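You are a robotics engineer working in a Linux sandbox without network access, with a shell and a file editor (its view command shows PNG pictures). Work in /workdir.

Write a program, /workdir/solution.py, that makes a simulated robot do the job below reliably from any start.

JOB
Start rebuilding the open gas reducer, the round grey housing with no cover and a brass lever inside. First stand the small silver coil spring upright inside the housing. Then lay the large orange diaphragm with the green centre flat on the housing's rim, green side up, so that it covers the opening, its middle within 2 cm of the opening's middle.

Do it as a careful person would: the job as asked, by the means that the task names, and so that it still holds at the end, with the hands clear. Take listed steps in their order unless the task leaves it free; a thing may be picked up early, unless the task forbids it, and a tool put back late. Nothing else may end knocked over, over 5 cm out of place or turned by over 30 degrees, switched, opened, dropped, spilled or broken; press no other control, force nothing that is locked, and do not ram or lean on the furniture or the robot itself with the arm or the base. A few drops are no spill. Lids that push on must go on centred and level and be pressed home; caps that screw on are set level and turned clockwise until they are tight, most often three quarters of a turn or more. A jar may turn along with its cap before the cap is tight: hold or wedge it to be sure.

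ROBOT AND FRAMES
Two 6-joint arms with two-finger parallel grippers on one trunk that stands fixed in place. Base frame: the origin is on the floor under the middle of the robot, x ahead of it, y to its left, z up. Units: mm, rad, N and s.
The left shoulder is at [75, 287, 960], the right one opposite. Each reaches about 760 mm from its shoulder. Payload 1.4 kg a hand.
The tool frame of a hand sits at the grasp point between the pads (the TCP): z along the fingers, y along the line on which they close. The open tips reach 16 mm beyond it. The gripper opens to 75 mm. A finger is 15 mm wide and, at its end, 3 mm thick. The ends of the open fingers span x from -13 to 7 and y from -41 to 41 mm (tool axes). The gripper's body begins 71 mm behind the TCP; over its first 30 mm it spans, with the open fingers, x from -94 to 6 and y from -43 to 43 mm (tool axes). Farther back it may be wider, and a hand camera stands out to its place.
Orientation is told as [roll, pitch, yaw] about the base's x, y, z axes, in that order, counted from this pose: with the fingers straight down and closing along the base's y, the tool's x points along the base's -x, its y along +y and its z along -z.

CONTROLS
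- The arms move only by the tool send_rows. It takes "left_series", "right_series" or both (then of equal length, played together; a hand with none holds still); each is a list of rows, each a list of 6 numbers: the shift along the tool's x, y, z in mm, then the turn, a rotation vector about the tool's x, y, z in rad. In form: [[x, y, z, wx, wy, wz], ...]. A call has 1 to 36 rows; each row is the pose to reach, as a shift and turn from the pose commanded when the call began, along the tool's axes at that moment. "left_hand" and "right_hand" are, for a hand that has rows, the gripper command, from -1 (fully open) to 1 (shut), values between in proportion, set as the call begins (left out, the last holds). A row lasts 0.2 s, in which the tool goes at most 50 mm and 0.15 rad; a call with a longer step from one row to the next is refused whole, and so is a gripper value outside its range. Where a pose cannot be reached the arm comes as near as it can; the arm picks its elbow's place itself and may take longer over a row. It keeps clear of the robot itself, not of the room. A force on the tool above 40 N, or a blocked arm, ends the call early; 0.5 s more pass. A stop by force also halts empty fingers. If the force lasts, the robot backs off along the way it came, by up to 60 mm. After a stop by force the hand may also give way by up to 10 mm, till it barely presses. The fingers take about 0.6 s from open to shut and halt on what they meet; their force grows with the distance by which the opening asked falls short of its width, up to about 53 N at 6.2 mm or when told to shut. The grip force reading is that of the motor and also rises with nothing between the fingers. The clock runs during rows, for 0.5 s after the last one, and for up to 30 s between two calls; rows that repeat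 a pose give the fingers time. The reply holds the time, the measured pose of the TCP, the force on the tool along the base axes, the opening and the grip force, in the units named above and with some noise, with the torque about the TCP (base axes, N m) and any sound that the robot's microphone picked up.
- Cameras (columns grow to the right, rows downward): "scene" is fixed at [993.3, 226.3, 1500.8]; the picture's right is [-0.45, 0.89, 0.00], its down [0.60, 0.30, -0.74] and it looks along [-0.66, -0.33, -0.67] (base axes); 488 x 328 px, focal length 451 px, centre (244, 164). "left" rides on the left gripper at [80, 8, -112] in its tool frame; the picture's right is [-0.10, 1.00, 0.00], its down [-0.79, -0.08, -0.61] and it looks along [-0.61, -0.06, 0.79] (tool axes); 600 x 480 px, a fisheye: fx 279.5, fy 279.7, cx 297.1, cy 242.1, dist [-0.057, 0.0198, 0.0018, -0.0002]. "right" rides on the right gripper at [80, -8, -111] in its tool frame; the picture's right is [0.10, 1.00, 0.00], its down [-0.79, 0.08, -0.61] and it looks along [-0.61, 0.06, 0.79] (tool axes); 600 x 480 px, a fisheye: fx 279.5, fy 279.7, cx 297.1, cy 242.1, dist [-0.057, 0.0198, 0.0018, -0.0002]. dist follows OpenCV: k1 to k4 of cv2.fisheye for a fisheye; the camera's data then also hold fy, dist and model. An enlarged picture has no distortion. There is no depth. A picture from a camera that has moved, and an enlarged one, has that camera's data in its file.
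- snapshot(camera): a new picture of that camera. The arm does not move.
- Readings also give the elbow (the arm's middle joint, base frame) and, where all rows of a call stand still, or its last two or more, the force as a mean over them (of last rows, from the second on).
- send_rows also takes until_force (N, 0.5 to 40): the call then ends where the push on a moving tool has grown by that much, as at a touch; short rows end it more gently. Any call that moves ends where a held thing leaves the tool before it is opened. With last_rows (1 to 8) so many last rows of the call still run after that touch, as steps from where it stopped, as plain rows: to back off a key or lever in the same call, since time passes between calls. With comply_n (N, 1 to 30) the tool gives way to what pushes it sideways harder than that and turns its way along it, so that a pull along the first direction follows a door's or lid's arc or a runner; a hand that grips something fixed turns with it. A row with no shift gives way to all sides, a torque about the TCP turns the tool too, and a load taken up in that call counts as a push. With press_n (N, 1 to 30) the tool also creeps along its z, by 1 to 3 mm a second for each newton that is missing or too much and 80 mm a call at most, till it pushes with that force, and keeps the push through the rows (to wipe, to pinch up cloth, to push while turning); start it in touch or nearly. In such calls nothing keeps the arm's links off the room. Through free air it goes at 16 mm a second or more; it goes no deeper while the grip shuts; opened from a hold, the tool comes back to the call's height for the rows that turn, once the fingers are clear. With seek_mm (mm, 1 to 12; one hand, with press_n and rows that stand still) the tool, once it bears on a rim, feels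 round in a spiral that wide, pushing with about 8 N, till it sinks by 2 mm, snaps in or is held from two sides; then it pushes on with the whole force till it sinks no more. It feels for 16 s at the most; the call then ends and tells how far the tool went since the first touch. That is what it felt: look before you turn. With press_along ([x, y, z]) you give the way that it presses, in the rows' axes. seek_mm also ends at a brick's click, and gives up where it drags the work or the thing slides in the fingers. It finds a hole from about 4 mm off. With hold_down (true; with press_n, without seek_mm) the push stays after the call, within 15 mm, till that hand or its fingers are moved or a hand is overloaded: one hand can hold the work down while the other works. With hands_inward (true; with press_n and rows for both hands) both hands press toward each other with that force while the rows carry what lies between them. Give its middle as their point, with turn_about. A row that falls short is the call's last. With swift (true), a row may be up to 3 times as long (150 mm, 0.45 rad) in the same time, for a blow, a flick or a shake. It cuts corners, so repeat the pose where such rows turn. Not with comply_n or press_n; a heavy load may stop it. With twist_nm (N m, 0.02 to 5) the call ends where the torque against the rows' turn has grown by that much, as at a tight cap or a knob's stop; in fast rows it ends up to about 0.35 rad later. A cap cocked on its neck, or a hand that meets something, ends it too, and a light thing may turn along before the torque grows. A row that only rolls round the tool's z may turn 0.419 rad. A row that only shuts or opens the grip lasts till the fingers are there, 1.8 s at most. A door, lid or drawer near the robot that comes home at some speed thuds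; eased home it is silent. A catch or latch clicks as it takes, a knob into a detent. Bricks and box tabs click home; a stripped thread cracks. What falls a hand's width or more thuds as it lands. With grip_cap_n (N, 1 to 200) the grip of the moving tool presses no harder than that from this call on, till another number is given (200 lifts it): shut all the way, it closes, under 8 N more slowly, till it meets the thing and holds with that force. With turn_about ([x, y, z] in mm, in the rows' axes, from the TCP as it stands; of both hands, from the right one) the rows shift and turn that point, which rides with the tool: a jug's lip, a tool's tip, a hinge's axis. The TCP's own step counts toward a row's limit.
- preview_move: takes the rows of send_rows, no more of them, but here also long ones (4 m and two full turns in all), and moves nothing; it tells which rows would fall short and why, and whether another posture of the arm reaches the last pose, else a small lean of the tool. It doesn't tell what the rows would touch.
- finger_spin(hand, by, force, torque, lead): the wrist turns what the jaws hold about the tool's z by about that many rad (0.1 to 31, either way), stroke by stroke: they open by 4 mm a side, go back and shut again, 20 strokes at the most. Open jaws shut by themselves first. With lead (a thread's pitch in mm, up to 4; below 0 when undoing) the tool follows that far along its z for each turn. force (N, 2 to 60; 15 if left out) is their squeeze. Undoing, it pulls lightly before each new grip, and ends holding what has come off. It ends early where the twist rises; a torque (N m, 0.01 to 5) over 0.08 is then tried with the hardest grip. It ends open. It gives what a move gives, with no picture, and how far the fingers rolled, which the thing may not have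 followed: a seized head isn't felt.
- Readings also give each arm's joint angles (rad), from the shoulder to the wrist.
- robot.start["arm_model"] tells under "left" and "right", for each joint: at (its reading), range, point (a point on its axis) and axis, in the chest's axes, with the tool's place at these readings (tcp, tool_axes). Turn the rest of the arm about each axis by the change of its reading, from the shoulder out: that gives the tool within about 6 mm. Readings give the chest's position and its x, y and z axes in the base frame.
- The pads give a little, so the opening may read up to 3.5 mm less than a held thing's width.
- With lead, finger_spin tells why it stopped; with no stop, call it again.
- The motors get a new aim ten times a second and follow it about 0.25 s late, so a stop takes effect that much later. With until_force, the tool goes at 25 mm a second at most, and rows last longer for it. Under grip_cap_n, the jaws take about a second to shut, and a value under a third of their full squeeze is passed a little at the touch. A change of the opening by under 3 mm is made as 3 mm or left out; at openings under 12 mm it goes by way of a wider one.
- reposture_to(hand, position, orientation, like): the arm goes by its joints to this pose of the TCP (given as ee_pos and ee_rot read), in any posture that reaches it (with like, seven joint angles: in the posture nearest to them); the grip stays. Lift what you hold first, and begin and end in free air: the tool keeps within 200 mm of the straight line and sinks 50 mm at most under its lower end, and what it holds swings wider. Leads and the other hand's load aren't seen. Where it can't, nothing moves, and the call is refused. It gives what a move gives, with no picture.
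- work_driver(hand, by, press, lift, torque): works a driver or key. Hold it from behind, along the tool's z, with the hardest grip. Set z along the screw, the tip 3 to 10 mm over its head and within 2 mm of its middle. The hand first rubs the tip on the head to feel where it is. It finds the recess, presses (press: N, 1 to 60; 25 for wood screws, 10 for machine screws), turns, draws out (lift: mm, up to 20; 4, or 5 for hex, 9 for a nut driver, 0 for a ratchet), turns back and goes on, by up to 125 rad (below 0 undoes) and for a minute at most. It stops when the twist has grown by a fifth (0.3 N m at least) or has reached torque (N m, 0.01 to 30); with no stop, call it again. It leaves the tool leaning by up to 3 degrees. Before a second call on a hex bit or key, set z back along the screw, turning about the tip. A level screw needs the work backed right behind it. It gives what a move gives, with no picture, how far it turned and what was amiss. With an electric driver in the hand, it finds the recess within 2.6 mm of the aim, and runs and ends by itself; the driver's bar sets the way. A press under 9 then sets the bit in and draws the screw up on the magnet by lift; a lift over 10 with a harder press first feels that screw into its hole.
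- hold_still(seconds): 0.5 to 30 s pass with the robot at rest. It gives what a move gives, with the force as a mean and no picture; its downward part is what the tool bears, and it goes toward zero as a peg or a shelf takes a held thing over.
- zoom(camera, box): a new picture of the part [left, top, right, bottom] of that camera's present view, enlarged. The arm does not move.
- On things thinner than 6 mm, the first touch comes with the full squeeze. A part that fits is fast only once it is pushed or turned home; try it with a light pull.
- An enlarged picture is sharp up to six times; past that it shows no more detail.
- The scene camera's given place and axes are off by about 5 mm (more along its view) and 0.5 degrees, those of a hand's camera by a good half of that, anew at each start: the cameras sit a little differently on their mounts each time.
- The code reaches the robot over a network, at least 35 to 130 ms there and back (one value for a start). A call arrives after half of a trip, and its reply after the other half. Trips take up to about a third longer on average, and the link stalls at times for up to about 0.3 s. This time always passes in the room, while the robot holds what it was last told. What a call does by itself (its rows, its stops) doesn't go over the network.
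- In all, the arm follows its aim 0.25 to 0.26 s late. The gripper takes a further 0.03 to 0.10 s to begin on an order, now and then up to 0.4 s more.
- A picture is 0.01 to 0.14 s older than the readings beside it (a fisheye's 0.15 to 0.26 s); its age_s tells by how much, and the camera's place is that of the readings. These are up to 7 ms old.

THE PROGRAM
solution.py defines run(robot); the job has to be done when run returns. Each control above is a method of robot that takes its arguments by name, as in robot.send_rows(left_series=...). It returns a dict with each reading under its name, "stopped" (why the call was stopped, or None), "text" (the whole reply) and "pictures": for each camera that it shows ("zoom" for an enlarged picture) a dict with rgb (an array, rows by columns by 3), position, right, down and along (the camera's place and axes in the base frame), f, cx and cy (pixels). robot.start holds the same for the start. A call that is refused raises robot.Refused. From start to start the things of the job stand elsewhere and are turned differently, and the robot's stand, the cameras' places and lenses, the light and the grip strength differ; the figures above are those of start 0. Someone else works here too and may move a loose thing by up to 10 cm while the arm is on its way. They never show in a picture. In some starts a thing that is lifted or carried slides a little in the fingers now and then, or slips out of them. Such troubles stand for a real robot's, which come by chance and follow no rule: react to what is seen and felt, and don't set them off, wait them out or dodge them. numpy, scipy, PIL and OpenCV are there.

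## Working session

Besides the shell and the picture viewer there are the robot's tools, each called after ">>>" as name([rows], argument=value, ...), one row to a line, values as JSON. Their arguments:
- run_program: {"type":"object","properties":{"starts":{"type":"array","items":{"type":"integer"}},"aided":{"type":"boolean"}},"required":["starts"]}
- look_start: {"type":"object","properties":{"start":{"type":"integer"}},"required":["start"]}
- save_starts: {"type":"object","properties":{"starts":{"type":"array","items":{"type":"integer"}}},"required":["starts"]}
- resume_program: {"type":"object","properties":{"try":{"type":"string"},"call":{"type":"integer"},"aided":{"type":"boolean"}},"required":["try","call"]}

Start 0 reads:
time: 0.0
left_ee_pos: [258.0, 91.1, 1011.3]
left_ee_rot: [0.002, -0.005, -0.002]
left_force: [-0.5, -0.7, 0.5]
left_wrist_torque: [-0.04, -0.01, -0.01]
left_width: 75.0
left_gripper_force: 0.1
left_joint angles: [0.714, 0.185, 0.0, 1.497, 1.456, 1.576, 0.712]
left_elbow: [112.0, 254.9, 1219.0]
right_ee_pos: [302.7, -139.3, 1010.9]
right_ee_rot: [0.004, 0.002, 0.0]
right_force: [-0.9, 0.2, 0.2]
right_wrist_torque: [-0.01, 0.0, -0.03]
right_width: 75.0
right_gripper_force: 0.1
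right_joint angles: [0.51, 0.223, 0.0, 1.454, 1.464, 1.567, 0.51]
right_elbow: [127.8, -262.0, 1217.0]
chest position: [0.1, -0.0, 960.0]
chest axes: [[1.0, -0.0002, 0.0], [0.0002, 1.0, 0.0], [0.0, 0.0, 1.0]]
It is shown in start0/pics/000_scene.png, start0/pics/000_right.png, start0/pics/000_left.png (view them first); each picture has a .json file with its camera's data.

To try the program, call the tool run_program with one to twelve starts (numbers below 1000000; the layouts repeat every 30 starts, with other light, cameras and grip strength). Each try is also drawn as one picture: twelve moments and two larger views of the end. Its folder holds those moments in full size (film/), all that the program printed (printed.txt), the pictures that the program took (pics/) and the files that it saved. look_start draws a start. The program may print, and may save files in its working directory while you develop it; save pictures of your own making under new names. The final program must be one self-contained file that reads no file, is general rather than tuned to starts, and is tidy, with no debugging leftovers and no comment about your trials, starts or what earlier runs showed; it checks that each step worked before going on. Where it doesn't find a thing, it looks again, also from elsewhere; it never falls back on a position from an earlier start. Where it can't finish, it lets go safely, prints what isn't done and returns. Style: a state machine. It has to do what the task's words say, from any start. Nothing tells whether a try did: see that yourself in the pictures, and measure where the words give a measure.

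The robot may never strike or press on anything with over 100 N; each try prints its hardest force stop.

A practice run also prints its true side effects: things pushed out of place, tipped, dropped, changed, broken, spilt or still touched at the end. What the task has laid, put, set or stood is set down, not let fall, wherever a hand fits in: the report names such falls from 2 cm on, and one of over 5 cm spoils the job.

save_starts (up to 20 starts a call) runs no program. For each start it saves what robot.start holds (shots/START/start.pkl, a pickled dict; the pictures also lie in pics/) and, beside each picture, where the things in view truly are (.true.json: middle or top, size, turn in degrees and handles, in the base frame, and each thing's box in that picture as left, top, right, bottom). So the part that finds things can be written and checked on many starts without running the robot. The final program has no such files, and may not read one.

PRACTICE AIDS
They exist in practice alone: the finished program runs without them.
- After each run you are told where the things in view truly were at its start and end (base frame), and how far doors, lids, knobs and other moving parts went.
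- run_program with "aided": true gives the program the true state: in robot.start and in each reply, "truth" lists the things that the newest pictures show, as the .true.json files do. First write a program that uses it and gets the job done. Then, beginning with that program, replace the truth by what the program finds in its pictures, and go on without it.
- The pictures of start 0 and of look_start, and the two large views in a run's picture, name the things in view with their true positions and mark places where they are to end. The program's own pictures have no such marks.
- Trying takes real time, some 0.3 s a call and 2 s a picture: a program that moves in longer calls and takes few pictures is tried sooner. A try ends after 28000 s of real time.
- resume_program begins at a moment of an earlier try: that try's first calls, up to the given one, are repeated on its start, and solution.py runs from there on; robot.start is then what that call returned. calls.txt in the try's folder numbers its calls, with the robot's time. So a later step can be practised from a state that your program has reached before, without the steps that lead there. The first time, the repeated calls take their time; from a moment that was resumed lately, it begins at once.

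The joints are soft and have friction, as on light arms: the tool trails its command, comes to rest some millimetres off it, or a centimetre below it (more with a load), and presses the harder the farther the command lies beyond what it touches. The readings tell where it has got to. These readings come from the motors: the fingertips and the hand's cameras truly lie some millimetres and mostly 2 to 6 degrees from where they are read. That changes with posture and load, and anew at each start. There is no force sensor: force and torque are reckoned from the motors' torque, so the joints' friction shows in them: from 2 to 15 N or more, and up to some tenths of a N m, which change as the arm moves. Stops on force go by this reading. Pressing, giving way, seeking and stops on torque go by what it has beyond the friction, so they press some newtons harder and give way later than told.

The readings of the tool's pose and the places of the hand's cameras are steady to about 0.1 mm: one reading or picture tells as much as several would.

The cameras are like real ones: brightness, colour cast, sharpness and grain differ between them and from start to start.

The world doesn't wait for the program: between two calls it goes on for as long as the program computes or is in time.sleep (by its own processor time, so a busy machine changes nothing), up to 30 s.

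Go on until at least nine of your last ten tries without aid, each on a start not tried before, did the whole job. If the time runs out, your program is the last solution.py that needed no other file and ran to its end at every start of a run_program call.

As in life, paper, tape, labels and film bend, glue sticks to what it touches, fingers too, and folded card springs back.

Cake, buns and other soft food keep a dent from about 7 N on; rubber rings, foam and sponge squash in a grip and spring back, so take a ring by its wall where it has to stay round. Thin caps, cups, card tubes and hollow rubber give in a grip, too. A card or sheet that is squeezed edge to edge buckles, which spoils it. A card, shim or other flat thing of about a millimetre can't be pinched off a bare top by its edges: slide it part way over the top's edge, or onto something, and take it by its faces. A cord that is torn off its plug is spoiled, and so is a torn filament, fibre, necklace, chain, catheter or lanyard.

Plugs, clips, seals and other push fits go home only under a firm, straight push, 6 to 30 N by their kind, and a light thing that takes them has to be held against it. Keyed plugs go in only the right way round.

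```bash
cd /workdir; ls -laR . | head -50; cat start0/pics/*.json; nproc; python3 -V; python3 -c "import cv2, scipy, numpy; print(cv2.__version__, scipy.__version__, numpy.__version__)"; pip list 2>/dev/null
```

```text
.:
total 16
drwxr-xr-x  4 agent agent 4096 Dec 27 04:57 .
drwxr-xr-x 22 root  root  4096 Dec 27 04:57 ..
drwxr-xr-x  2 agent agent 4096 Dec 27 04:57 pics
drwxr-xr-x  3 agent agent 4096 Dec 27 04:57 start0

./pics:
total 8
drwxr-xr-x 2 agent agent 4096 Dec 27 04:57 .
drwxr-xr-x 4 agent agent 4096 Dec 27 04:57 ..

./start0:
total 12
drwxr-xr-x 3 agent agent 4096 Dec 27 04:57 .
drwxr-xr-x 4 agent agent 4096 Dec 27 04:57 ..
drwxr-xr-x 2 agent agent 4096 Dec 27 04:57 pics

./start0/pics:
total 1036
drwxr-xr-x 2 agent agent   4096 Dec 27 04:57 .
drwxr-xr-x 3 agent agent   4096 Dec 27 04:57 ..
-rw-r--r-- 1 agent agent    270 Jan  1  1970 000_left.json
-rw-r--r-- 1 agent agent 388334 Jan  1  1970 000_left.png
-rw-r--r-- 1 agent agent    272 Jan  1  1970 000_right.json
-rw-r--r-- 1 agent agent 387084 Jan  1  1970 000_right.png
-rw-r--r-- 1 agent agent    194 Jan  1  1970 000_scene.json
-rw-r--r-- 1 agent agent 259762 Jan  1  1970 000_scene.png
{"position": [177.4, 99.7, 1122.8], "right": [0.0997, 0.995, 0.001], "down": [0.7834, -0.0791, 0.6165], "along": [0.6136, -0.0607, -0.7873], "f": 279.5, "cx": 297.1, "cy": 242.1, "fy": 279.7, "dist": [-0.057, 0.0198, 0.0018, -0.0002], "model": "fisheye", "age_s": 0.221}{"position": [223.3, -146.9, 1122.9], "right": [-0.0978, 0.9952, 0.0029], "down": [0.788, 0.0757, 0.6111], "along": [0.6079, 0.0621, -0.7916], "f": 279.5, "cx": 297.1, "cy": 242.1, "fy": 279.7, "dist": [-0.057, 0.0198, 0.0018, -0.0002], "model": "fisheye", "age_s": 0.213}{"position": [993.3, 226.3, 1500.8], "right": [-0.4468, 0.8946, 0.0], "down": [0.5987, 0.299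, -0.7431], "along": [-0.6648, -0.332, -0.6692], "f": 450.6, "cx": 244.0, "cy": 164.0, "age_s": 0.036}2
Python 3.13.15
4.12.0 1.16.1 2.3.5
```

View /workdir/start0/pics/000_scene.png

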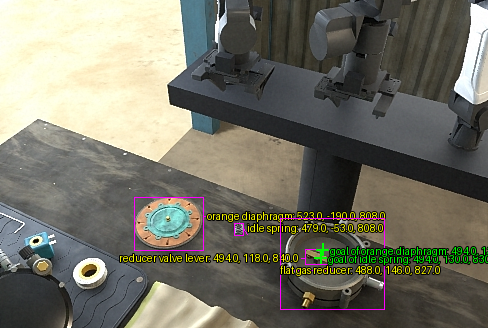

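View /workdir/start0/pics/000_right.png

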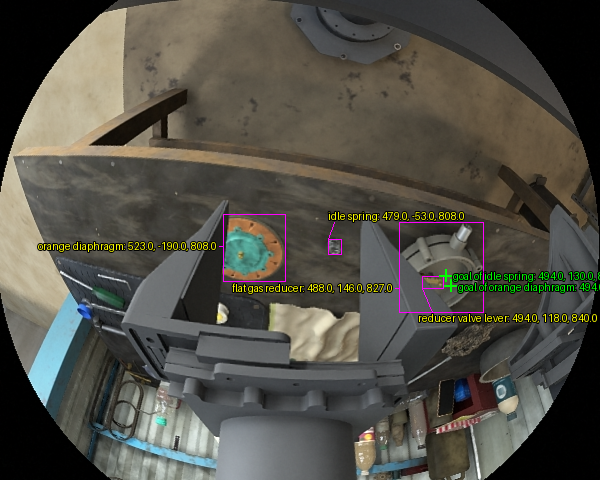

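View /workdir/start0/pics/000_left.png

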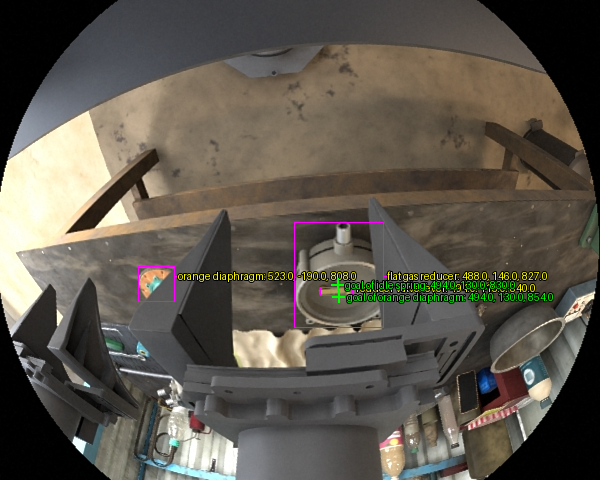

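>>> save_starts(starts=[0,1,2,3,4,5,6,7,8,9,10,11,12,13,14,15,16,17,18,19])

```text
shots/0: start.pkl, pics/000_scene.true.json, pics/000_right.true.json, pics/000_left.true.json
shots/1: start.pkl, pics/000_scene.true.json, pics/000_right.true.json, pics/000_left.true.json
shots/2: start.pkl, pics/000_scene.true.json, pics/000_right.true.json, pics/000_left.true.json
shots/3: start.pkl, pics/000_scene.true.json, pics/000_right.true.json, pics/000_left.true.json
shots/4: start.pkl, pics/000_scene.true.json, pics/000_right.true.json, pics/000_left.true.json
shots/5: start.pkl, pics/000_scene.true.json, pics/000_right.true.json, pics/000_left.true.json
shots/6: start.pkl, pics/000_scene.true.json, pics/000_right.true.json, pics/000_left.true.json
shots/7: start.pkl, pics/000_scene.true.json, pics/000_right.true.json, pics/000_left.true.json
shots/8: start.pkl, pics/000_scene.true.json, pics/000_right.true.json, pics/000_left.true.json
shots/9: start.pkl, pics/000_scene.true.json, pics/000_right.true.json, pics/000_left.true.json
shots/10: start.pkl, pics/000_scene.true.json, pics/000_right.true.json, pics/000_left.true.json
shots/11: start.pkl, pics/000_scene.true.json, pics/000_right.true.json, pics/000_left.true.json
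shots/12: start.pkl, pics/000_scene.true.json, pics/000_right.true.json, pics/000_left.true.json
shots/13: start.pkl, pics/000_scene.true.json, pics/000_right.true.json, pics/000_left.true.json
shots/14: start.pkl, pics/000_scene.true.json, pics/000_right.true.json, pics/000_left.true.json
shots/15: start.pkl, pics/000_scene.true.json, pics/000_right.true.json, pics/000_left.true.json
shots/16: start.pkl, pics/000_scene.true.json, pics/000_right.true.json, pics/000_left.true.json
shots/17: start.pkl, pics/000_scene.true.json, pics/000_right.true.json, pics/000_left.true.json
shots/18: start.pkl, pics/000_scene.true.json, pics/000_right.true.json, pics/000_left.true.json
shots/19: start.pkl, pics/000_scene.true.json, pics/000_right.true.json, pics/000_left.true.json
```

```bash
cd /workdir; ls -R shots/0; for f in shots/0/pics/*.true.json; do echo $f; cat $f; echo; done; python3 -c "
import pickle
d=pickle.load(open('shots/0/start.pkl','rb'))
for k,v in d.items():
    if k=='pictures':
        for c,p in v.items(): print(c,{a:(b if a!='rgb' else b.shape) for a,b in p.items()})
    else: print(k,repr(v))
"
```

```text
shots/0:
pics
start.pkl

shots/0/pics:
000_left.json
000_left.png
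000_left.true.json
000_right.json
000_right.png
000_right.true.json
000_scene.json
000_scene.png
000_scene.true.json
shots/0/pics/000_left.true.json
{"time_s": 0.0, "things": [{"name": "idle spring", "centre": [479.0, -53.0, 808.0], "size": [17.0, 17.0, 17.0], "yaw": -96.0, "tilt": 0, "foot_top_z": [800.0, 817.0]}, {"name": "reducer two", "top": [494.0, 130.0, 830.0], "size": [99.0, 99.0], "yaw": 89.0}, {"name": "orange diaphragm", "centre": [523.0, -190.0, 808.0], "size": [138.0, 138.0, 17.0], "yaw": -47.0, "tilt": 0, "foot_top_z": [800.0, 817.0], "box": [138, 266, 174, 301]}, {"name": "open reducer rim", "top": [494.0, 130.0, 854.0], "size": [152.0, 152.0], "yaw": 124.0}, {"name": "reducer valve lever", "centre": [494.0, 118.0, 840.0], "moves": "turns", "axis": [-1.0, 0.01, 0.0], "pivot": [494.0, 115.0, 839.0], "now": -0.0, "shut_open": [0.0, 14.0], "box": [320, 287, 352, 295]}, {"name": "flat gas reducer", "centre": [488.0, 146.0, 827.0], "size": [176.0, 207.0, 55.0], "yaw": 89.0, "tilt": 0, "foot_top_z": [800.0, 855.0], "box": [294, 222, 383, 327]}]}
shots/0/pics/000_right.true.json
{"time_s": 0.0, "things": [{"name": "idle spring", "centre": [479.0, -53.0, 808.0], "size": [17.0, 17.0, 17.0], "yaw": -96.0, "tilt": 0, "foot_top_z": [800.0, 817.0], "box": [328, 239, 341, 254]}, {"name": "reducer two", "top": [494.0, 130.0, 830.0], "size": [99.0, 99.0], "yaw": 89.0}, {"name": "orange diaphragm", "centre": [523.0, -190.0, 808.0], "size": [138.0, 138.0, 17.0], "yaw": -47.0, "tilt": 0, "foot_top_z": [800.0, 817.0], "box": [223, 214, 285, 281]}, {"name": "open reducer rim", "top": [494.0, 130.0, 854.0], "size": [152.0, 152.0], "yaw": 124.0}, {"name": "reducer valve lever", "centre": [494.0, 118.0, 840.0], "moves": "turns", "axis": [-1.0, 0.01, 0.0], "pivot": [494.0, 115.0,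 839.0], "now": -0.0, "shut_open": [0.0, 14.0], "box": [422, 276, 443, 288]}, {"name": "flat gas reducer", "centre": [488.0, 146.0, 827.0], "size": [176.0, 207.0, 55.0], "yaw": 89.0, "tilt": 0, "foot_top_z": [800.0, 855.0], "box": [399, 222, 483, 312]}]}
shots/0/pics/000_scene.true.json
{"time_s": 0.0, "things": [{"name": "idle spring", "centre": [479.0, -53.0, 808.0], "size": [17.0, 17.0, 17.0], "yaw": -96.0, "tilt": 0, "foot_top_z": [800.0, 817.0], "box": [234, 223, 243, 235]}, {"name": "reducer two", "top": [494.0, 130.0, 830.0], "size": [99.0, 99.0], "yaw": 89.0}, {"name": "orange diaphragm", "centre": [523.0, -190.0, 808.0], "size": [138.0, 138.0, 17.0], "yaw": -47.0, "tilt": 0, "foot_top_z": [800.0, 817.0], "box": [134, 197, 203, 250]}, {"name": "open reducer rim", "top": [494.0, 130.0, 854.0], "size": [152.0, 152.0], "yaw": 124.0}, {"name": "reducer valve lever", "centre": [494.0, 118.0, 840.0], "moves": "turns", "axis": [-1.0, 0.01, 0.0], "pivot": [494.0, 115.0, 839.0], "now": -0.0, "shut_open": [0.0, 14.0], "box": [305, 249, 333, 264]}, {"name": "flat gas reducer", "centre": [488.0, 146.0, 827.0], "size": [176.0, 207.0, 55.0], "yaw": 89.0, "tilt": 0, "foot_top_z": [800.0, 855.0], "box": [280, 218, 384, 309]}]}
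stopped None
text 'time: 0.0\nleft_ee_pos: [258.0, 91.1, 1011.3]\nleft_ee_rot: [0.002, -0.005, -0.002]\nleft_force: [-0.5, -0.7, 0.5]\nleft_wrist_torque: [-0.04, -0.01, -0.01]\nleft_width: 75.0\nleft_gripper_force: 0.1\nleft_joint angles: [0.714, 0.185, 0.0, 1.497, 1.456, 1.576, 0.712]\nleft_elbow: [112.0, 254.9, 1219.0]\nright_ee_pos: [302.7, -139.3, 1010.9]\nright_ee_rot: [0.004, 0.002, 0.0]\nright_force: [-0.9, 0.2, 0.2]\nright_wrist_torque: [-0.01, 0.0, -0.03]\nright_width: 75.0\nright_gripper_force: 0.1\nright_joint angles: [0.51, 0.223, 0.0, 1.454, 1.464, 1.567, 0.51]\nright_elbow: [127.8, -262.0, 1217.0]\nchest position: [0.1, -0.0, 960.0]\nchest axes: [[1.0, -0.0002, 0.0], [0.0002, 1.0, 0.0], [0.0, 0.0, 1.0]]'
time 0.0
left_ee_pos [258.0, 91.1, 1011.3]
left_ee_rot [0.002, -0.005, -0.002]
left_force [-0.5, -0.7, 0.5]
left_wrist_torque [-0.04, -0.01, -0.01]
left_width 75.0
left_gripper_force 0.1
left_joint angles [0.714, 0.185, 0.0, 1.497, 1.456, 1.576, 0.712]
left_elbow [112.0, 254.9, 1219.0]
right_ee_pos [302.7, -139.3, 1010.9]
right_ee_rot [0.004, 0.002, 0.0]
right_force [-0.9, 0.2, 0.2]
right_wrist_torque [-0.01, 0.0, -0.03]
right_width 75.0
right_gripper_force 0.1
right_joint angles [0.51, 0.223, 0.0, 1.454, 1.464, 1.567, 0.51]
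right_elbow [127.8, -262.0, 1217.0]
chest position [0.1, -0.0, 960.0]
chest axes [[1.0, -0.0002, 0.0], [0.0002, 1.0, 0.0], [0.0, 0.0, 1.0]]
scene {'position': array([ 993.3,  226.3, 1500.8]), 'right': array([-0.4468,  0.8946,  0.    ]), 'down': array([ 0.5987,  0.299 , -0.7431]), 'along': array([-0.6648, -0.332 , -0.6692]), 'f': 450.6, 'cx': 244.0, 'cy': 164.0, 'age_s': 0.036, 'rgb': (328, 488, 3)}
right {'position': array([ 223.3, -146.9, 1122.9]), 'right': array([-0.0978,  0.9952,  0.0029]), 'down': array([0.788 , 0.0757, 0.6111]), 'along': array([ 0.6079,  0.0621, -0.7916]), 'f': 279.5, 'cx': 297.1, 'cy': 242.1, 'fy': 279.7, 'dist': array([-0.057 ,  0.0198,  0.0018, -0.0002]), 'model': 'fisheye', 'age_s': 0.213, 'rgb': (480, 600, 3)}
left {'position': array([ 177.4,   99.7, 1122.8]), 'right': array([0.0997, 0.995 , 0.001 ]), 'down': array([ 0.7834, -0.0791,  0.6165]), 'along': array([ 0.6136, -0.0607, -0.7873]), 'f': 279.5, 'cx': 297.1, 'cy': 242.1, 'fy': 279.7, 'dist': array([-0.057 ,  0.0198,  0.0018, -0.0002]), 'model': 'fisheye', 'age_s': 0.221, 'rgb': (480, 600, 3)}
arm_model {'left': {'at': [0.71436, 0.185, 0.0, 1.49679, 1.45595, 1.57551, 0.71227], 'range': [[-2.58309, 3.01942], [-1.53589, 2.05949], [0.0, 0.0], [0.03491, 3.05433], [-1.53589, 1.53589], [0.03491, 3.10669], [-2.05949, 2.05949]], 'point': [[60.0, 300.0, -40.9], [75.1, 286.9, 0.0], [75.1, 286.9, 0.0], [111.8, 255.1, 259.5], [300.8, 91.2, 292.0], [330.8, 65.1, 218.1], [301.2, 91.0, 182.7]], 'axis': [[0.0, 0.0, -1.0], [0.6552, 0.7555, 0.0], [0.0, 0.0, 0.0], [0.6552, 0.7555, 0.0], [0.6552, 0.7555, 0.0], [0.7555, -0.6552, 0.0038], [-0.006, -0.0011, 1.0]], 'slides': [False, False, False, False, False, False, False], 'tcp': [258.0, 91.3, 51.4], 'tool_axes': [[-1.0, 0.0021, -0.006], [0.0021, 1.0, 0.0011], [0.006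, 0.0011, -1.0]]}, 'right': {'at': [0.50999, 0.22305, 0.0, 1.45351, 1.46433, 1.56713, 0.50894], 'range': [[-2.58309, 3.01942], [-1.53589, 2.05949], [0.0, 0.0], [0.03491, 3.05433], [-1.53589, 1.53589], [0.03491, 3.10669], [-2.05949, 2.05949]], 'point': [[60.0, -300.0, -40.9], [77.4, -290.2, 0.0], [77.4, -290.2, 0.0], [128.4, -261.7, 257.5], [346.6, -139.7, 291.3], [381.1, -120.4, 217.3], [346.6, -139.6, 182.0]], 'axis': [[0.0, 0.0, 1.0], [-0.4881, 0.8728, 0.0], [0.0, 0.0, 0.0], [-0.4881, 0.8728, 0.0], [-0.4881, 0.8728, 0.0], [-0.8728, -0.4881, -0.0006], [-0.0012, 0.0034, -1.0]], 'slides': [False, False, False, False, False, False, False], 'tcp': [302.4, -139.2, 51.0], 'tool_axes': [[-1.0, -0.0009, 0.0012], [-0.0009, 1.0, 0.0034], [-0.0012, 0.0034, -1.0]]}}
```

>>> save_starts(starts=[20,21,22,23,24,25,26,27,28,29])

```text
shots/20: start.pkl, pics/000_scene.true.json, pics/000_right.true.json, pics/000_left.true.json
shots/21: start.pkl, pics/000_scene.true.json, pics/000_right.true.json, pics/000_left.true.json
shots/22: start.pkl, pics/000_scene.true.json, pics/000_right.true.json, pics/000_left.true.json
shots/23: start.pkl, pics/000_scene.true.json, pics/000_right.true.json, pics/000_left.true.json
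shots/24: start.pkl, pics/000_scene.true.json, pics/000_right.true.json, pics/000_left.true.json
shots/25: start.pkl, pics/000_scene.true.json, pics/000_right.true.json, pics/000_left.true.json
shots/26: start.pkl, pics/000_scene.true.json, pics/000_right.true.json, pics/000_left.true.json
shots/27: start.pkl, pics/000_scene.true.json, pics/000_right.true.json, pics/000_left.true.json
shots/28: start.pkl, pics/000_scene.true.json, pics/000_right.true.json, pics/000_left.true.json
shots/29: start.pkl, pics/000_scene.true.json, pics/000_right.true.json, pics/000_left.true.json
```

```bash
cd /workdir; python3 -c "
import pickle, json, numpy as np
from PIL import Image
for s in range(30):
    d=pickle.load(open(f'shots/{s}/start.pkl','rb'))
    t={x['name']:x for x in json.load(open(f'shots/{s}/pics/000_scene.true.json'))['things']}
    print(s,'spr',t['idle spring']['centre'],t['idle spring']['size'],t['idle spring']['tilt'],'dia',t['orange diaphragm']['centre'],t['orange diaphragm']['size'],'rim',t['open reducer rim']['top'],t['flat gas reducer']['yaw'], d['pictures']['scene']['position'], d['pictures']['scene']['f'], d['chest position'], d['left_ee_pos'], d['right_ee_pos'], len(t))
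for k in range(3):
    im=Image.new('RGB',(488*3,328*4))
    for i in range(10):
        s=k*10+i
        d=pickle.load(open(f'shots/{s}/start.pkl','rb'))
        im.paste(Image.fromarray(d['pictures']['scene']['rgb']),(488*(i%3),328*(i//3)))
    im.save(f'pics/scenes{k}.png')
"
```

```text
0 spr [479.0, -53.0, 808.0] [17.0, 17.0, 17.0] 0 dia [523.0, -190.0, 808.0] [138.0, 138.0, 17.0] rim [494.0, 130.0, 854.0] 89.0 [ 993.3  226.3 1500.8] 450.6 [0.1, -0.0, 960.0] [258.0, 91.1, 1011.3] [302.7, -139.3, 1010.9] 6
1 spr [428.0, -165.0, 808.0] [17.0, 17.0, 17.0] 0 dia [532.0, -175.0, 808.0] [138.0, 138.0, 17.0] rim [467.0, 130.0, 854.0] -101.0 [ 577.1 -569.3 1629.9] 397.3 [-0.1, -0.1, 960.1] [304.0, 133.9, 1011.9] [255.6, -473.7, 1008.7] 6
2 spr [429.0, -171.0, 808.0] [17.0, 17.0, 17.0] 0 dia [522.0, -61.0, 808.0] [138.0, 138.0, 17.0] rim [506.0, 214.0, 854.0] -11.0 [1008.1 -379.9 1465.2] 436.1 [-0.2, -0.0, 960.0] [233.7, 138.9, 1034.3] [277.0, -443.3, 1009.4] 7
3 spr [418.0, -123.0, 808.0] [17.0, 17.0, 17.0] 0 dia [529.0, -139.0, 808.0] [138.0, 138.0, 17.0] rim [452.0, 242.0, 854.0] -94.0 [ 998.3  236.1 1515. ] 450.6 [-0.1, -0.1, 959.9] [279.6, 179.7, 1011.0] [279.6, -438.2, 1008.4] 7
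4 spr [432.0, -103.0, 808.0] [17.0, 17.0, 17.0] 0 dia [530.0, -110.0, 808.0] [138.0, 138.0, 17.0] rim [531.0, 70.0, 854.0] 87.0 [ 970.5  325.9 1359.2] 450.6 [-0.0, -0.1, 960.0] [255.9, 97.0, 1011.2] [288.8, -167.5, 1011.3] 6
5 spr [419.0, -125.0, 808.0] [17.0, 17.0, 17.0] 0 dia [538.0, -77.0, 808.0] [138.0, 138.0, 17.0] rim [463.0, 168.0, 854.0] -7.0 [ 950.6  327.1 1432.3] 450.6 [-0.0, 0.1, 960.0] [251.6, 105.6, 1011.1] [273.0, -448.2, 1009.0] 7
6 spr [444.0, 12.0, 808.0] [17.0, 17.0, 17.0] 0 dia [495.0, -195.0, 808.0] [138.0, 138.0, 17.0] rim [512.0, 176.0, 854.0] 83.0 [1059.2 -148.4 1460. ] 442.0 [0.0, -0.1, 959.9] [284.6, 171.5, 1011.2] [262.0, -79.2, 1011.1] 6
7 spr [408.0, -160.0, 808.0] [17.0, 17.0, 17.0] 0 dia [541.0, -116.0, 808.0] [138.0, 138.0, 17.0] rim [471.0, 151.0, 854.0] -49.0 [ 726.9  409.4 1531.3] 441.3 [-0.0, -0.2, 960.1] [292.9, 162.3, 1011.4] [264.7, -464.4, 1015.2] 6
8 spr [469.0, -53.0, 808.0] [17.0, 17.0, 17.0] 0 dia [454.0, -173.0, 808.0] [138.0, 138.0, 17.0] rim [548.0, 120.0, 854.0] 179.0 [ 977.1  359.3 1351.1] 450.6 [-0.1, 0.0, 959.9] [300.1, 148.6, 1011.2] [295.0, -153.4, 1010.9] 6
9 spr [369.0, -132.0, 808.0] [17.0, 17.0, 17.0] 0 dia [499.0, -91.0, 808.0] [138.0, 138.0, 17.0] rim [445.0, 203.0, 854.0] 137.0 [ 720.1  434.  1588. ] 440.4 [0.0, 0.0, 960.0] [294.6, 155.7, 1011.3] [256.3, -95.7, 1011.6] 6
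10 spr [414.0, -141.0, 808.0] [17.0, 17.0, 17.0] 0 dia [549.0, -170.0, 808.0] [138.0, 138.0, 17.0] rim [466.0, 49.0, 854.0] 11.0 [1038.8 -188.3 1415.8] 423.6 [-0.1, -0.0, 960.0] [264.4, 71.3, 1011.6] [276.7, -187.0, 1010.9] 6
11 spr [445.0, -78.0, 808.0] [17.0, 17.0, 17.0] 0 dia [496.0, -275.0, 808.0] [138.0, 138.0, 17.0] rim [467.0, 111.0, 854.0] -63.0 [ 432.4  436.2 1634.6] 399.4 [0.0, -0.0, 959.8] [262.6, 69.5, 1012.3] [296.1, -151.5, 1011.3] 6
12 spr [497.0, -141.0, 808.0] [17.0, 17.0, 17.0] 0 dia [502.0, -275.0, 808.0] [138.0, 138.0, 17.0] rim [533.0, 74.0, 854.0] 172.0 [1076.2   41.1 1475.9] 450.6 [-0.2, 0.0, 960.1] [256.4, 90.9, 1012.0] [234.9, -483.2, 1034.1] 6
13 spr [375.0, -183.0, 808.0] [17.0, 17.0, 17.0] 0 dia [392.0, -78.0, 808.0] [138.0, 138.0, 17.0] rim [434.0, 149.0, 854.0] 160.0 [ 903.1   59.1 1458.3] 450.6 [0.1, -0.0, 960.1] [254.7, 96.7, 1011.7] [306.9, -128.9, 1014.8] 7
14 spr [513.0, -36.0, 808.0] [17.0, 17.0, 17.0] 0 dia [566.0, -190.0, 808.0] [138.0, 138.0, 17.0] rim [509.0, 179.0, 854.0] -21.0 [ 867.4  318.8 1622.1] 450.6 [0.0, -0.1, 960.1] [251.9, 102.7, 1011.7] [255.7, -93.4, 1011.4] 6
15 spr [402.0, -114.0, 808.0] [17.0, 17.0, 17.0] 0 dia [476.0, -246.0, 808.0] [138.0, 138.0, 17.0] rim [492.0, 134.0, 854.0] -117.0 [ 909.3  241.6 1531.6] 450.6 [-0.0, 0.0, 960.1] [258.8, 89.4, 1011.5] [282.1, -176.5, 1011.2] 6
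16 spr [448.0, -66.0, 808.0] [17.0, 17.0, 17.0] 0 dia [462.0, -196.0, 808.0] [138.0, 138.0, 17.0] rim [476.0, 145.0, 854.0] -118.0 [ 873.7 -424.6 1548.3] 389.5 [-0.2, 0.0, 960.1] [300.2, 147.0, 1011.6] [262.3, -459.0, 1008.5] 6
17 spr [370.0, -40.0, 808.0] [17.0, 17.0, 17.0] 0 dia [400.0, -158.0, 808.0] [138.0, 138.0, 17.0] rim [432.0, 167.0, 854.0] -136.0 [ 672.8  464.8 1520.3] 445.0 [-0.1, -0.1, 959.9] [291.4, 164.3, 1011.1] [265.9, -62.4, 1011.5] 6
18 spr [376.0, -96.0, 808.0] [17.0, 17.0, 17.0] 0 dia [488.0, -80.0, 808.0] [138.0, 138.0, 17.0] rim [460.0, 130.0, 854.0] -90.0 [ 947.6   39.4 1483.5] 450.6 [0.0, 0.0, 959.9] [297.0, 152.7, 1011.7] [301.0, -140.5, 1012.6] 9
19 spr [448.0, 30.0, 808.0] [17.0, 17.0, 17.0] 0 dia [413.0, -157.0, 808.0] [138.0, 138.0, 17.0] rim [443.0, 177.0, 854.0] 94.0 [1025.2  121.1 1400.3] 450.6 [-0.0, -0.0, 959.9] [298.8, 145.8, 1011.8] [251.3, -101.1, 1011.5] 6
20 spr [388.0, -118.0, 808.0] [17.0, 17.0, 17.0] 0 dia [497.0, -63.0, 808.0] [138.0, 138.0, 17.0] rim [491.0, 163.0, 854.0] -20.0 [ 742.6  440.  1540. ] 447.3 [0.1, 0.1, 960.0] [305.0, 135.7, 1011.7] [304.9, -136.5, 1011.5] 6
21 spr [420.0, 10.0, 808.0] [17.0, 17.0, 17.0] 0 dia [443.0, -108.0, 808.0] [138.0, 138.0, 17.0] rim [495.0, 240.0, 854.0] -107.0 [ 952.5   87.8 1591.2] 450.6 [-0.1, 0.0, 960.0] [304.3, 249.4, 1011.1] [289.7, -419.4, 1008.1] 7
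22 spr [417.0, -94.0, 808.0] [17.0, 17.0, 17.0] 0 dia [528.0, -238.0, 808.0] [138.0, 138.0, 17.0] rim [510.0, 80.0, 854.0] -90.0 [ 689.4 -651.5 1484.2] 364.7 [-0.1, 0.1, 959.9] [260.3, 79.4, 1011.9] [284.6, -169.3, 1010.9] 6
23 spr [496.0, 7.0, 808.0] [17.0, 17.0, 17.0] 0 dia [585.0, -134.0, 808.0] [138.0, 138.0, 17.0] rim [552.0, 130.0, 854.0] 0.0 [1183.8 -162.8 1848. ] 450.6 [0.0, -0.1, 960.1] [290.7, 165.4, 1011.2] [254.0, -103.3, 1011.0] 6
24 spr [428.0, -202.0, 808.0] [17.0, 17.0, 17.0] 0 dia [530.0, -160.0, 808.0] [138.0, 138.0, 17.0] rim [466.0, 120.0, 854.0] 29.0 [ 753.5  392.3 1564.4] 450.6 [-0.1, 0.0, 959.9] [255.5, 93.8, 1011.9] [299.8, -153.6, 1014.7] 6
25 spr [420.0, -128.0, 808.0] [17.0, 17.0, 17.0] 0 dia [492.0, -244.0, 808.0] [138.0, 138.0, 17.0] rim [513.0, 198.0, 854.0] 156.0 [ 935.5   80.4 1596.1] 449.4 [-0.0, -0.0, 960.1] [295.8, 152.7, 1011.7] [298.7, -146.5, 1011.3] 6
26 spr [435.0, -108.0, 808.0] [17.0, 17.0, 17.0] 0 dia [543.0, -129.0, 808.0] [138.0, 138.0, 17.0] rim [483.0, 126.0, 854.0] 0.0 [ 401.7  679.5 1416.9] 450.6 [0.0, -0.1, 960.0] [253.2, 104.4, 1011.0] [291.0, -158.6, 1010.8] 6
27 spr [408.0, -135.0, 808.0] [17.0, 17.0, 17.0] 0 dia [533.0, -102.0, 808.0] [138.0, 138.0, 17.0] rim [442.0, 102.0, 854.0] -2.0 [ 684.   369.9 1544.7] 450.6 [-0.0, 0.0, 960.0] [259.7, 88.1, 1011.6] [257.4, -465.7, 1009.1] 6
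28 spr [487.0, -97.0, 808.0] [17.0, 17.0, 17.0] 0 dia [547.0, -255.0, 808.0] [138.0, 138.0, 17.0] rim [508.0, 128.0, 854.0] -151.0 [ 831.4  213.  1654. ] 450.6 [-0.0, 0.1, 960.0] [305.1, 133.4, 1011.9] [287.0, -166.9, 1010.6] 6
29 spr [554.0, -132.0, 808.0] [17.0, 17.0, 17.0] 0 dia [540.0, -290.0, 808.0] [138.0, 138.0, 17.0] rim [464.0, 105.0, 854.0] 13.0 [1367.4 -221.9 1705.6] 450.6 [-0.1, 0.1, 960.0] [263.8, 72.7, 1011.3] [287.9, -170.9, 1011.6] 6
```

View /workdir/pics/scenes0.png

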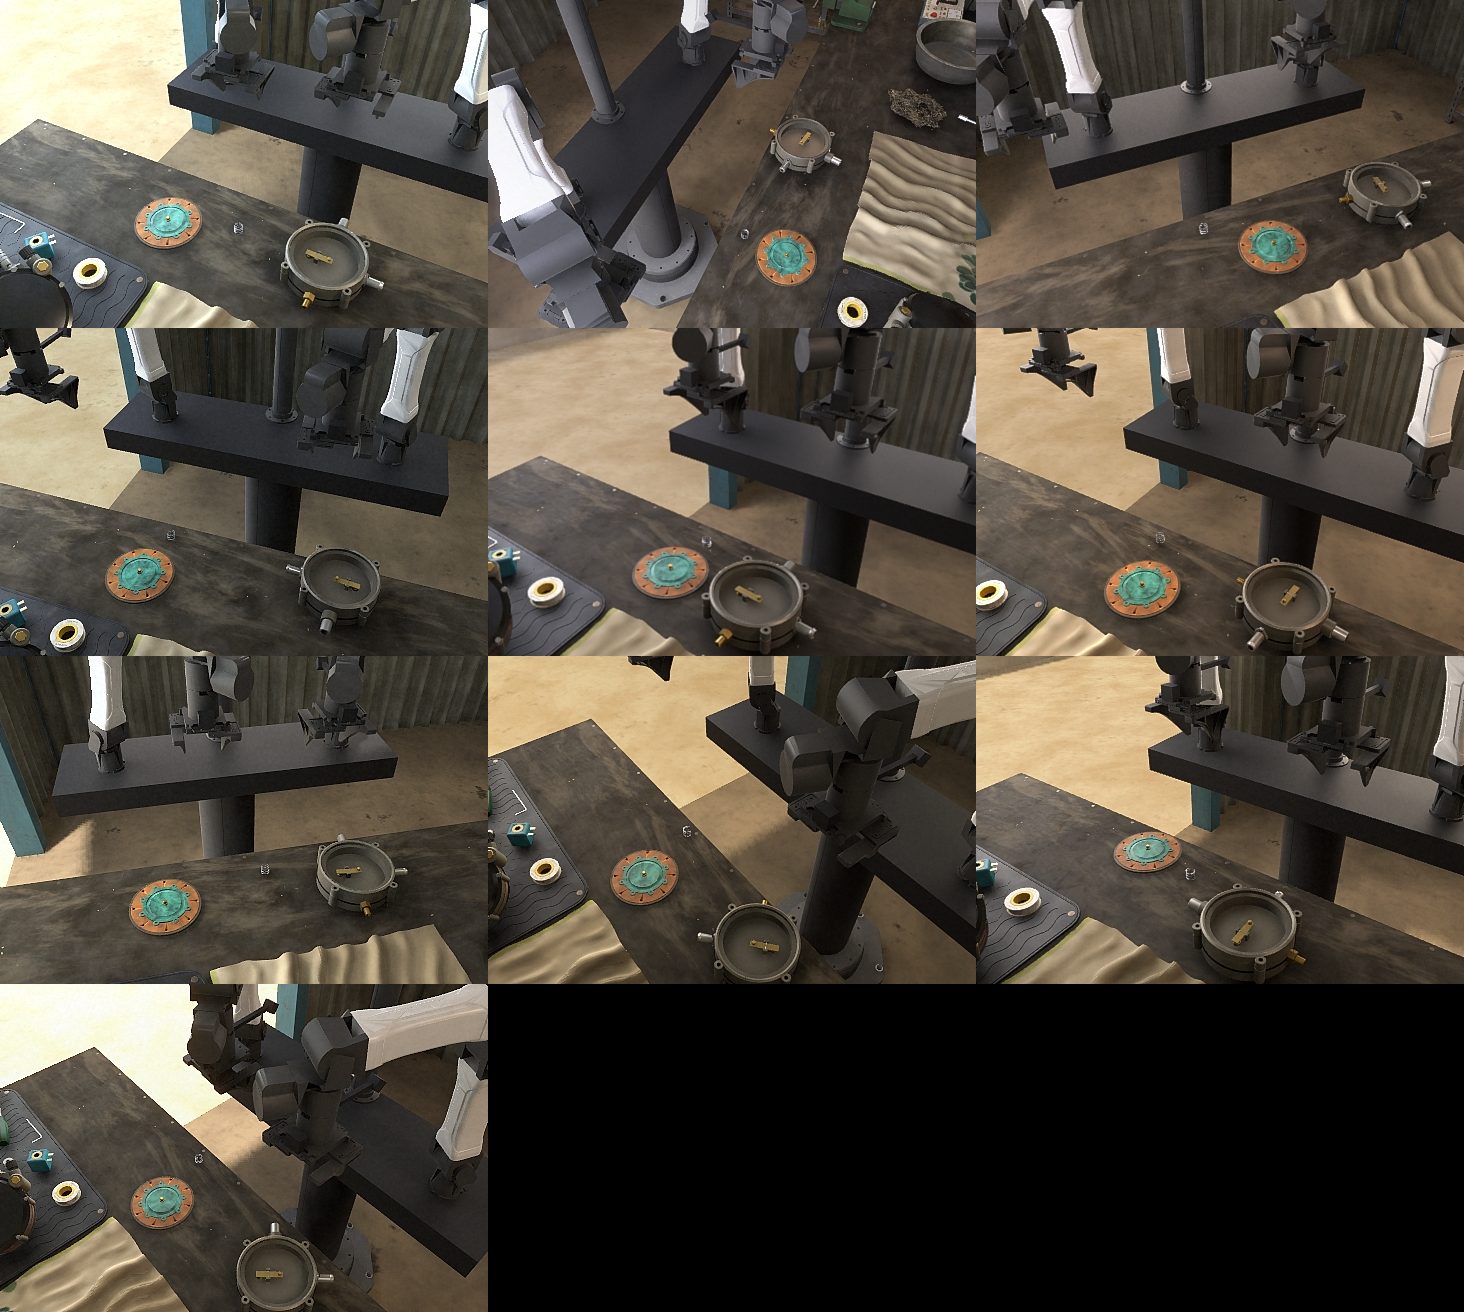

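View /workdir/pics/scenes1.png

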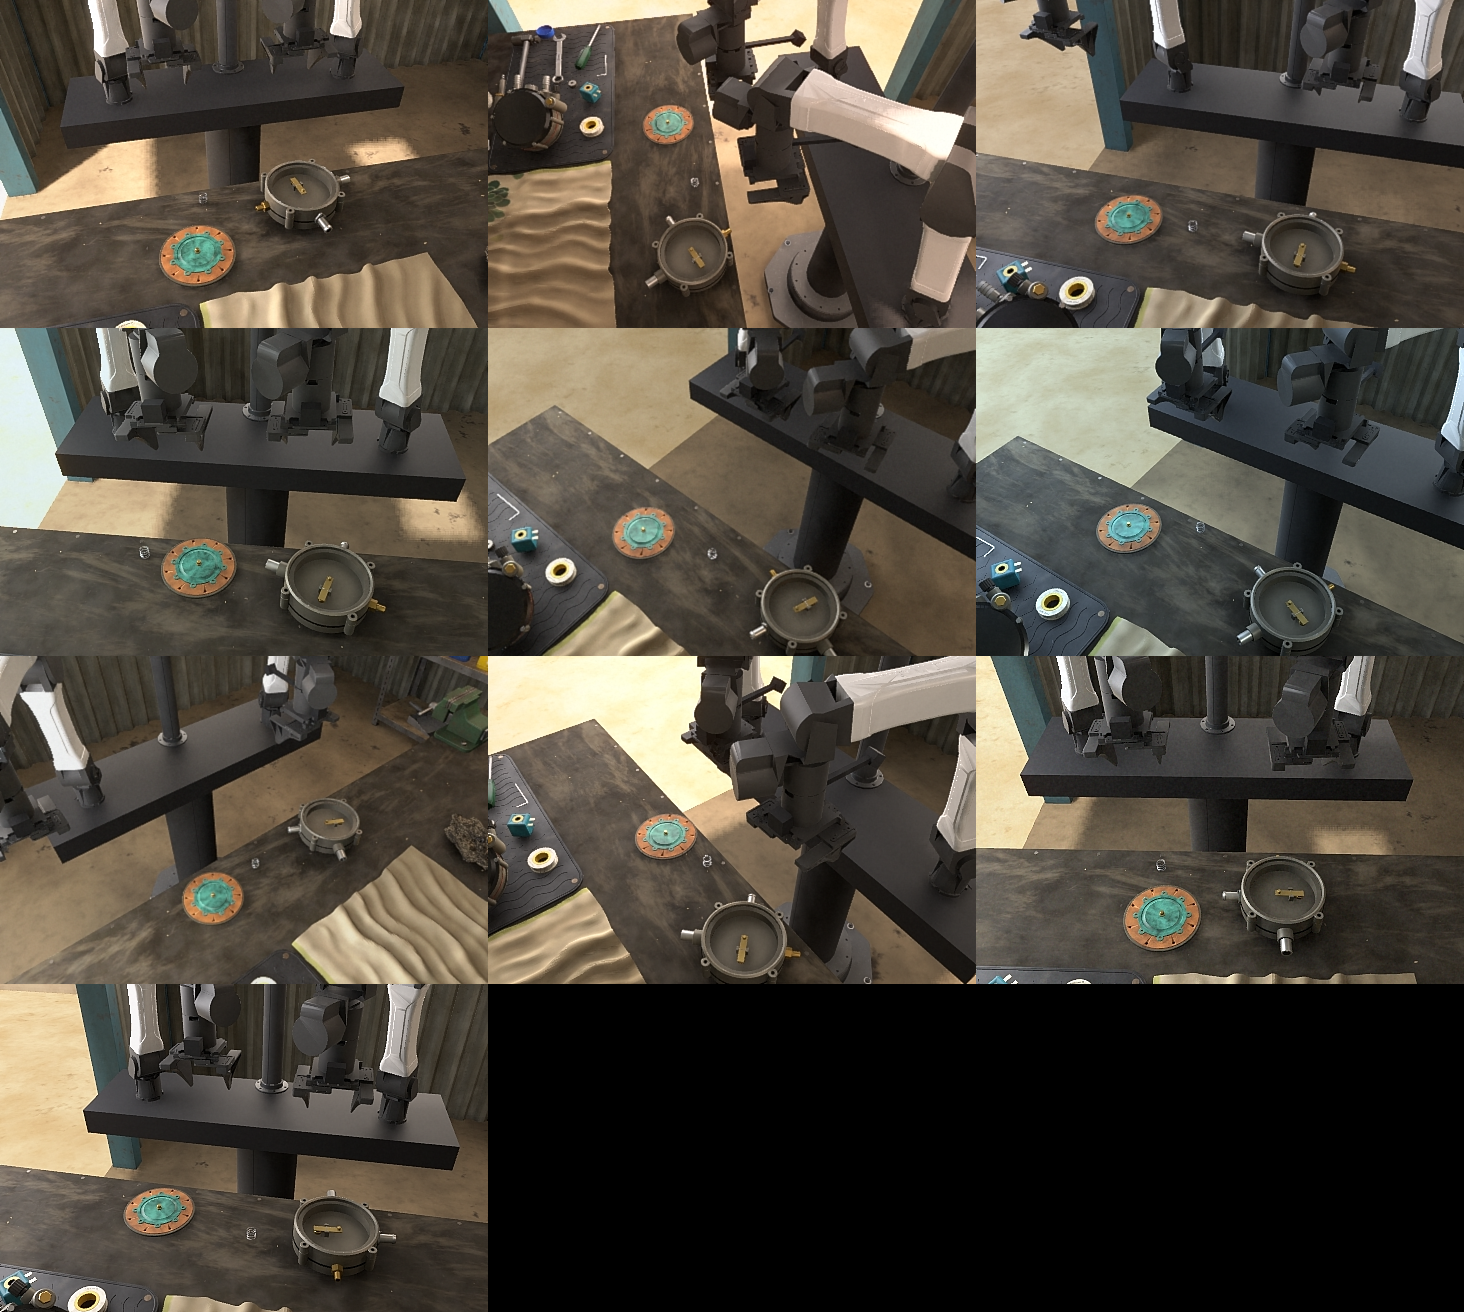

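View /workdir/pics/scenes2.png

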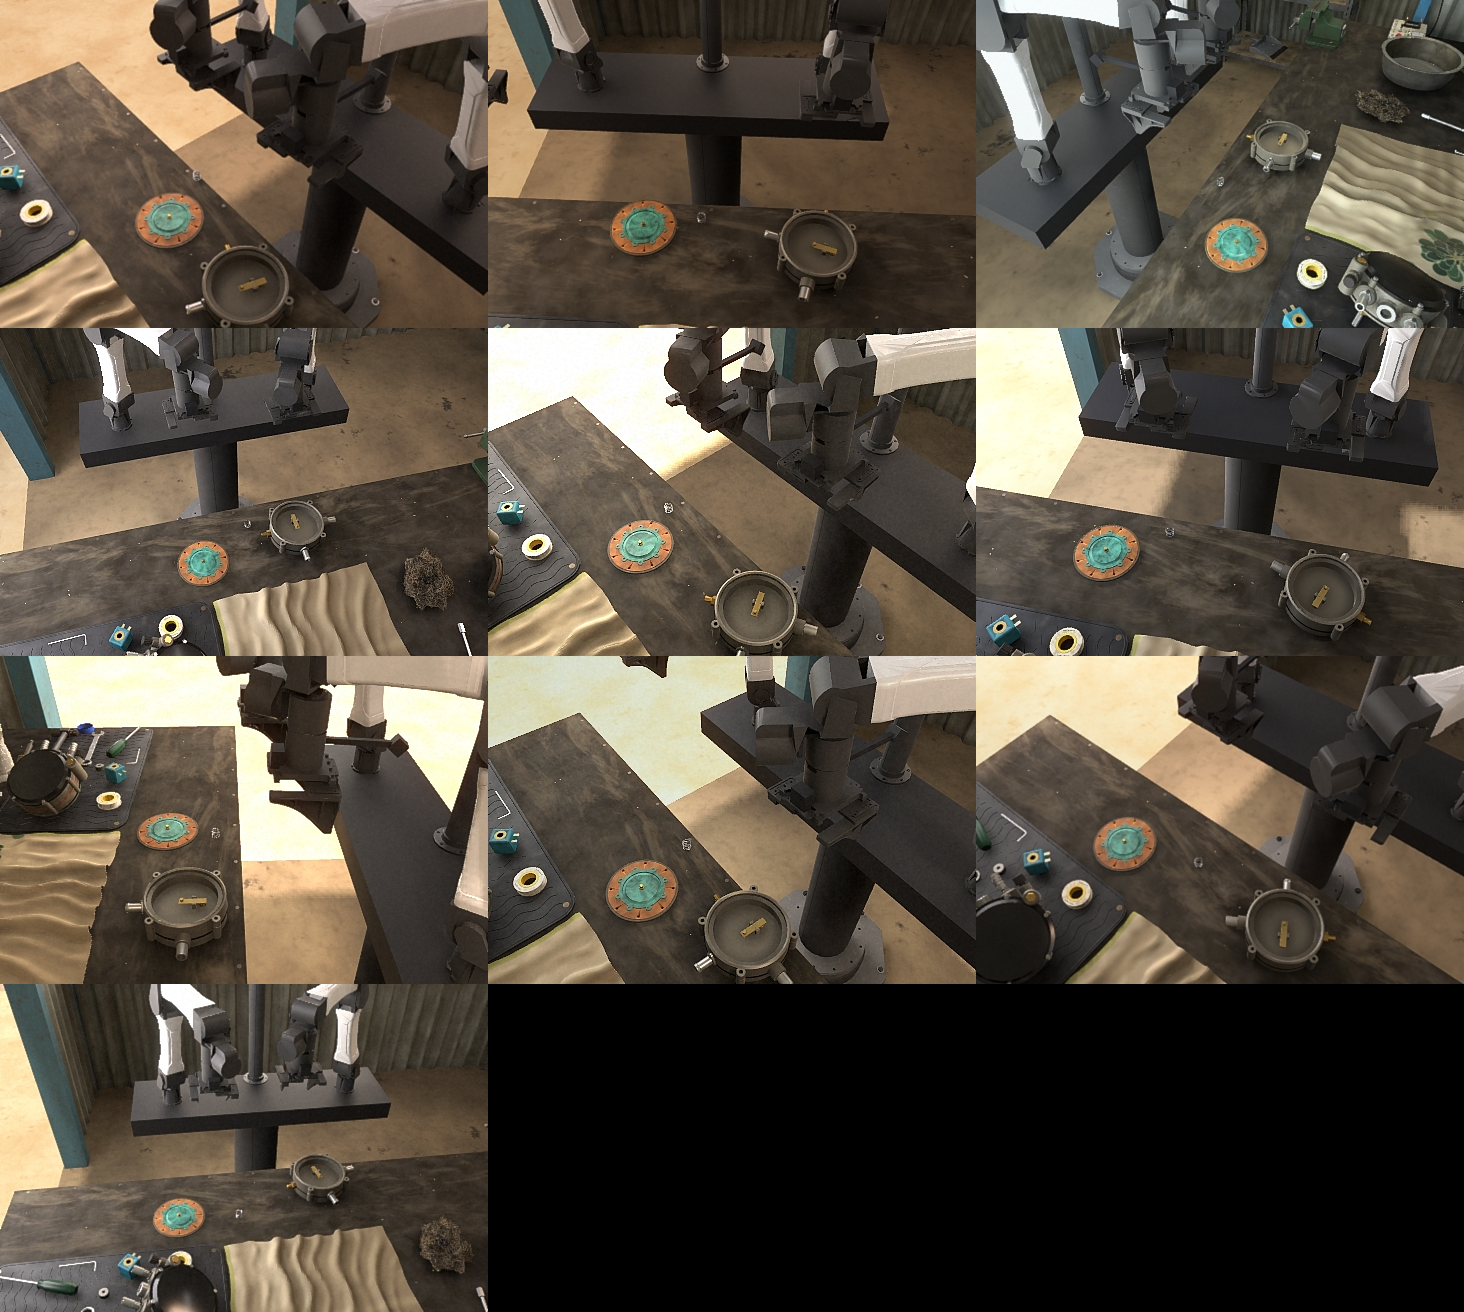

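```bash
cd /workdir; python3 -c "
import json
names={}
for s in range(30):
  for c in ('scene','left','right'):
    for x in json.load(open(f'shots/{s}/pics/000_{c}.true.json'))['things']:
        names.setdefault(x['name'],[]).append((s,x))
for n,v in names.items(): print(n,len(v),v[0])
"
```

```text
idle spring 90 (0, {'name': 'idle spring', 'centre': [479.0, -53.0, 808.0], 'size': [17.0, 17.0, 17.0], 'yaw': -96.0, 'tilt': 0, 'foot_top_z': [800.0, 817.0], 'box': [234, 223, 243, 235]})
reducer two 90 (0, {'name': 'reducer two', 'top': [494.0, 130.0, 830.0], 'size': [99.0, 99.0], 'yaw': 89.0})
orange diaphragm 90 (0, {'name': 'orange diaphragm', 'centre': [523.0, -190.0, 808.0], 'size': [138.0, 138.0, 17.0], 'yaw': -47.0, 'tilt': 0, 'foot_top_z': [800.0, 817.0], 'box': [134, 197, 203, 250]})
open reducer rim 90 (0, {'name': 'open reducer rim', 'top': [494.0, 130.0, 854.0], 'size': [152.0, 152.0], 'yaw': 124.0})
reducer valve lever 90 (0, {'name': 'reducer valve lever', 'centre': [494.0, 118.0, 840.0], 'moves': 'turns', 'axis': [-1.0, 0.01, 0.0], 'pivot': [494.0, 115.0, 839.0], 'now': -0.0, 'shut_open': [0.0, 14.0], 'box': [305, 249, 333, 264]})
flat gas reducer 90 (0, {'name': 'flat gas reducer', 'centre': [488.0, 146.0, 827.0], 'size': [176.0, 207.0, 55.0], 'yaw': 89.0, 'tilt': 0, 'foot_top_z': [800.0, 855.0], 'box': [280, 218, 384, 309]})
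hex key 12 (2, {'name': 'hex key', 'centre': [675.0, -481.0, 807.0], 'size': [87.0, 28.0, 4.0], 'yaw': -88.0, 'tilt': 0, 'foot_top_z': [805.0, 809.0]})
thread tape spool 6 (13, {'name': 'thread tape spool', 'centre': [645.0, -290.0, 813.0], 'size': [56.0, 53.0, 16.0], 'yaw': -80.0, 'tilt': 0, 'foot_top_z': [805.0, 821.0]})
black knurled idle screw 3 (18, {'name': 'black knurled idle screw', 'centre': [707.0, -231.0, 912.0], 'size': [19.0, 18.0, 32.0], 'yaw': 168.0, 'tilt': 61, 'foot_top_z': [896.0, 928.0]})
teal solenoid coil 3 (18, {'name': 'teal solenoid coil', 'centre': [645.0, -302.0, 825.0], 'size': [36.0, 51.0, 40.0], 'yaw': -125.0, 'tilt': 0, 'foot_top_z': [805.0, 844.0], 'box': [13, 318, 42, 328]})
```

```bash
cd /workdir; cat > solution.py <<'EOF'
import numpy as np
from PIL import Image
def run(robot):
    t={x['name']:x for x in robot.start['truth']} if not isinstance(robot.start['truth'],dict) else robot.start['truth']
    print(robot.start['truth'])
    cam=robot.start['pictures']['scene']
    def proj(p):
        d=np.array(p)-cam['position']
        return cam['cx']+cam['f']*(d@cam['right'])/(d@cam['along']), cam['cy']+cam['f']*(d@cam['down'])/(d@cam['along'])
    for n,p,h in (('spr',[479,-53,808],20),('dia',[523,-190,808],42),('hou',[494,130,840],60)):
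        u,v=proj(p)
        r=robot.zoom(camera='scene',box=[int(u-h),int(v-h),int(u+h),int(v+h)])
        print(r['text'])
        z=r['pictures']['zoom']
        print({k:(v if k!='rgb' else v.shape) for k,v in z.items()})
        print(r.keys())
EOF
```

```text
(no output)
```

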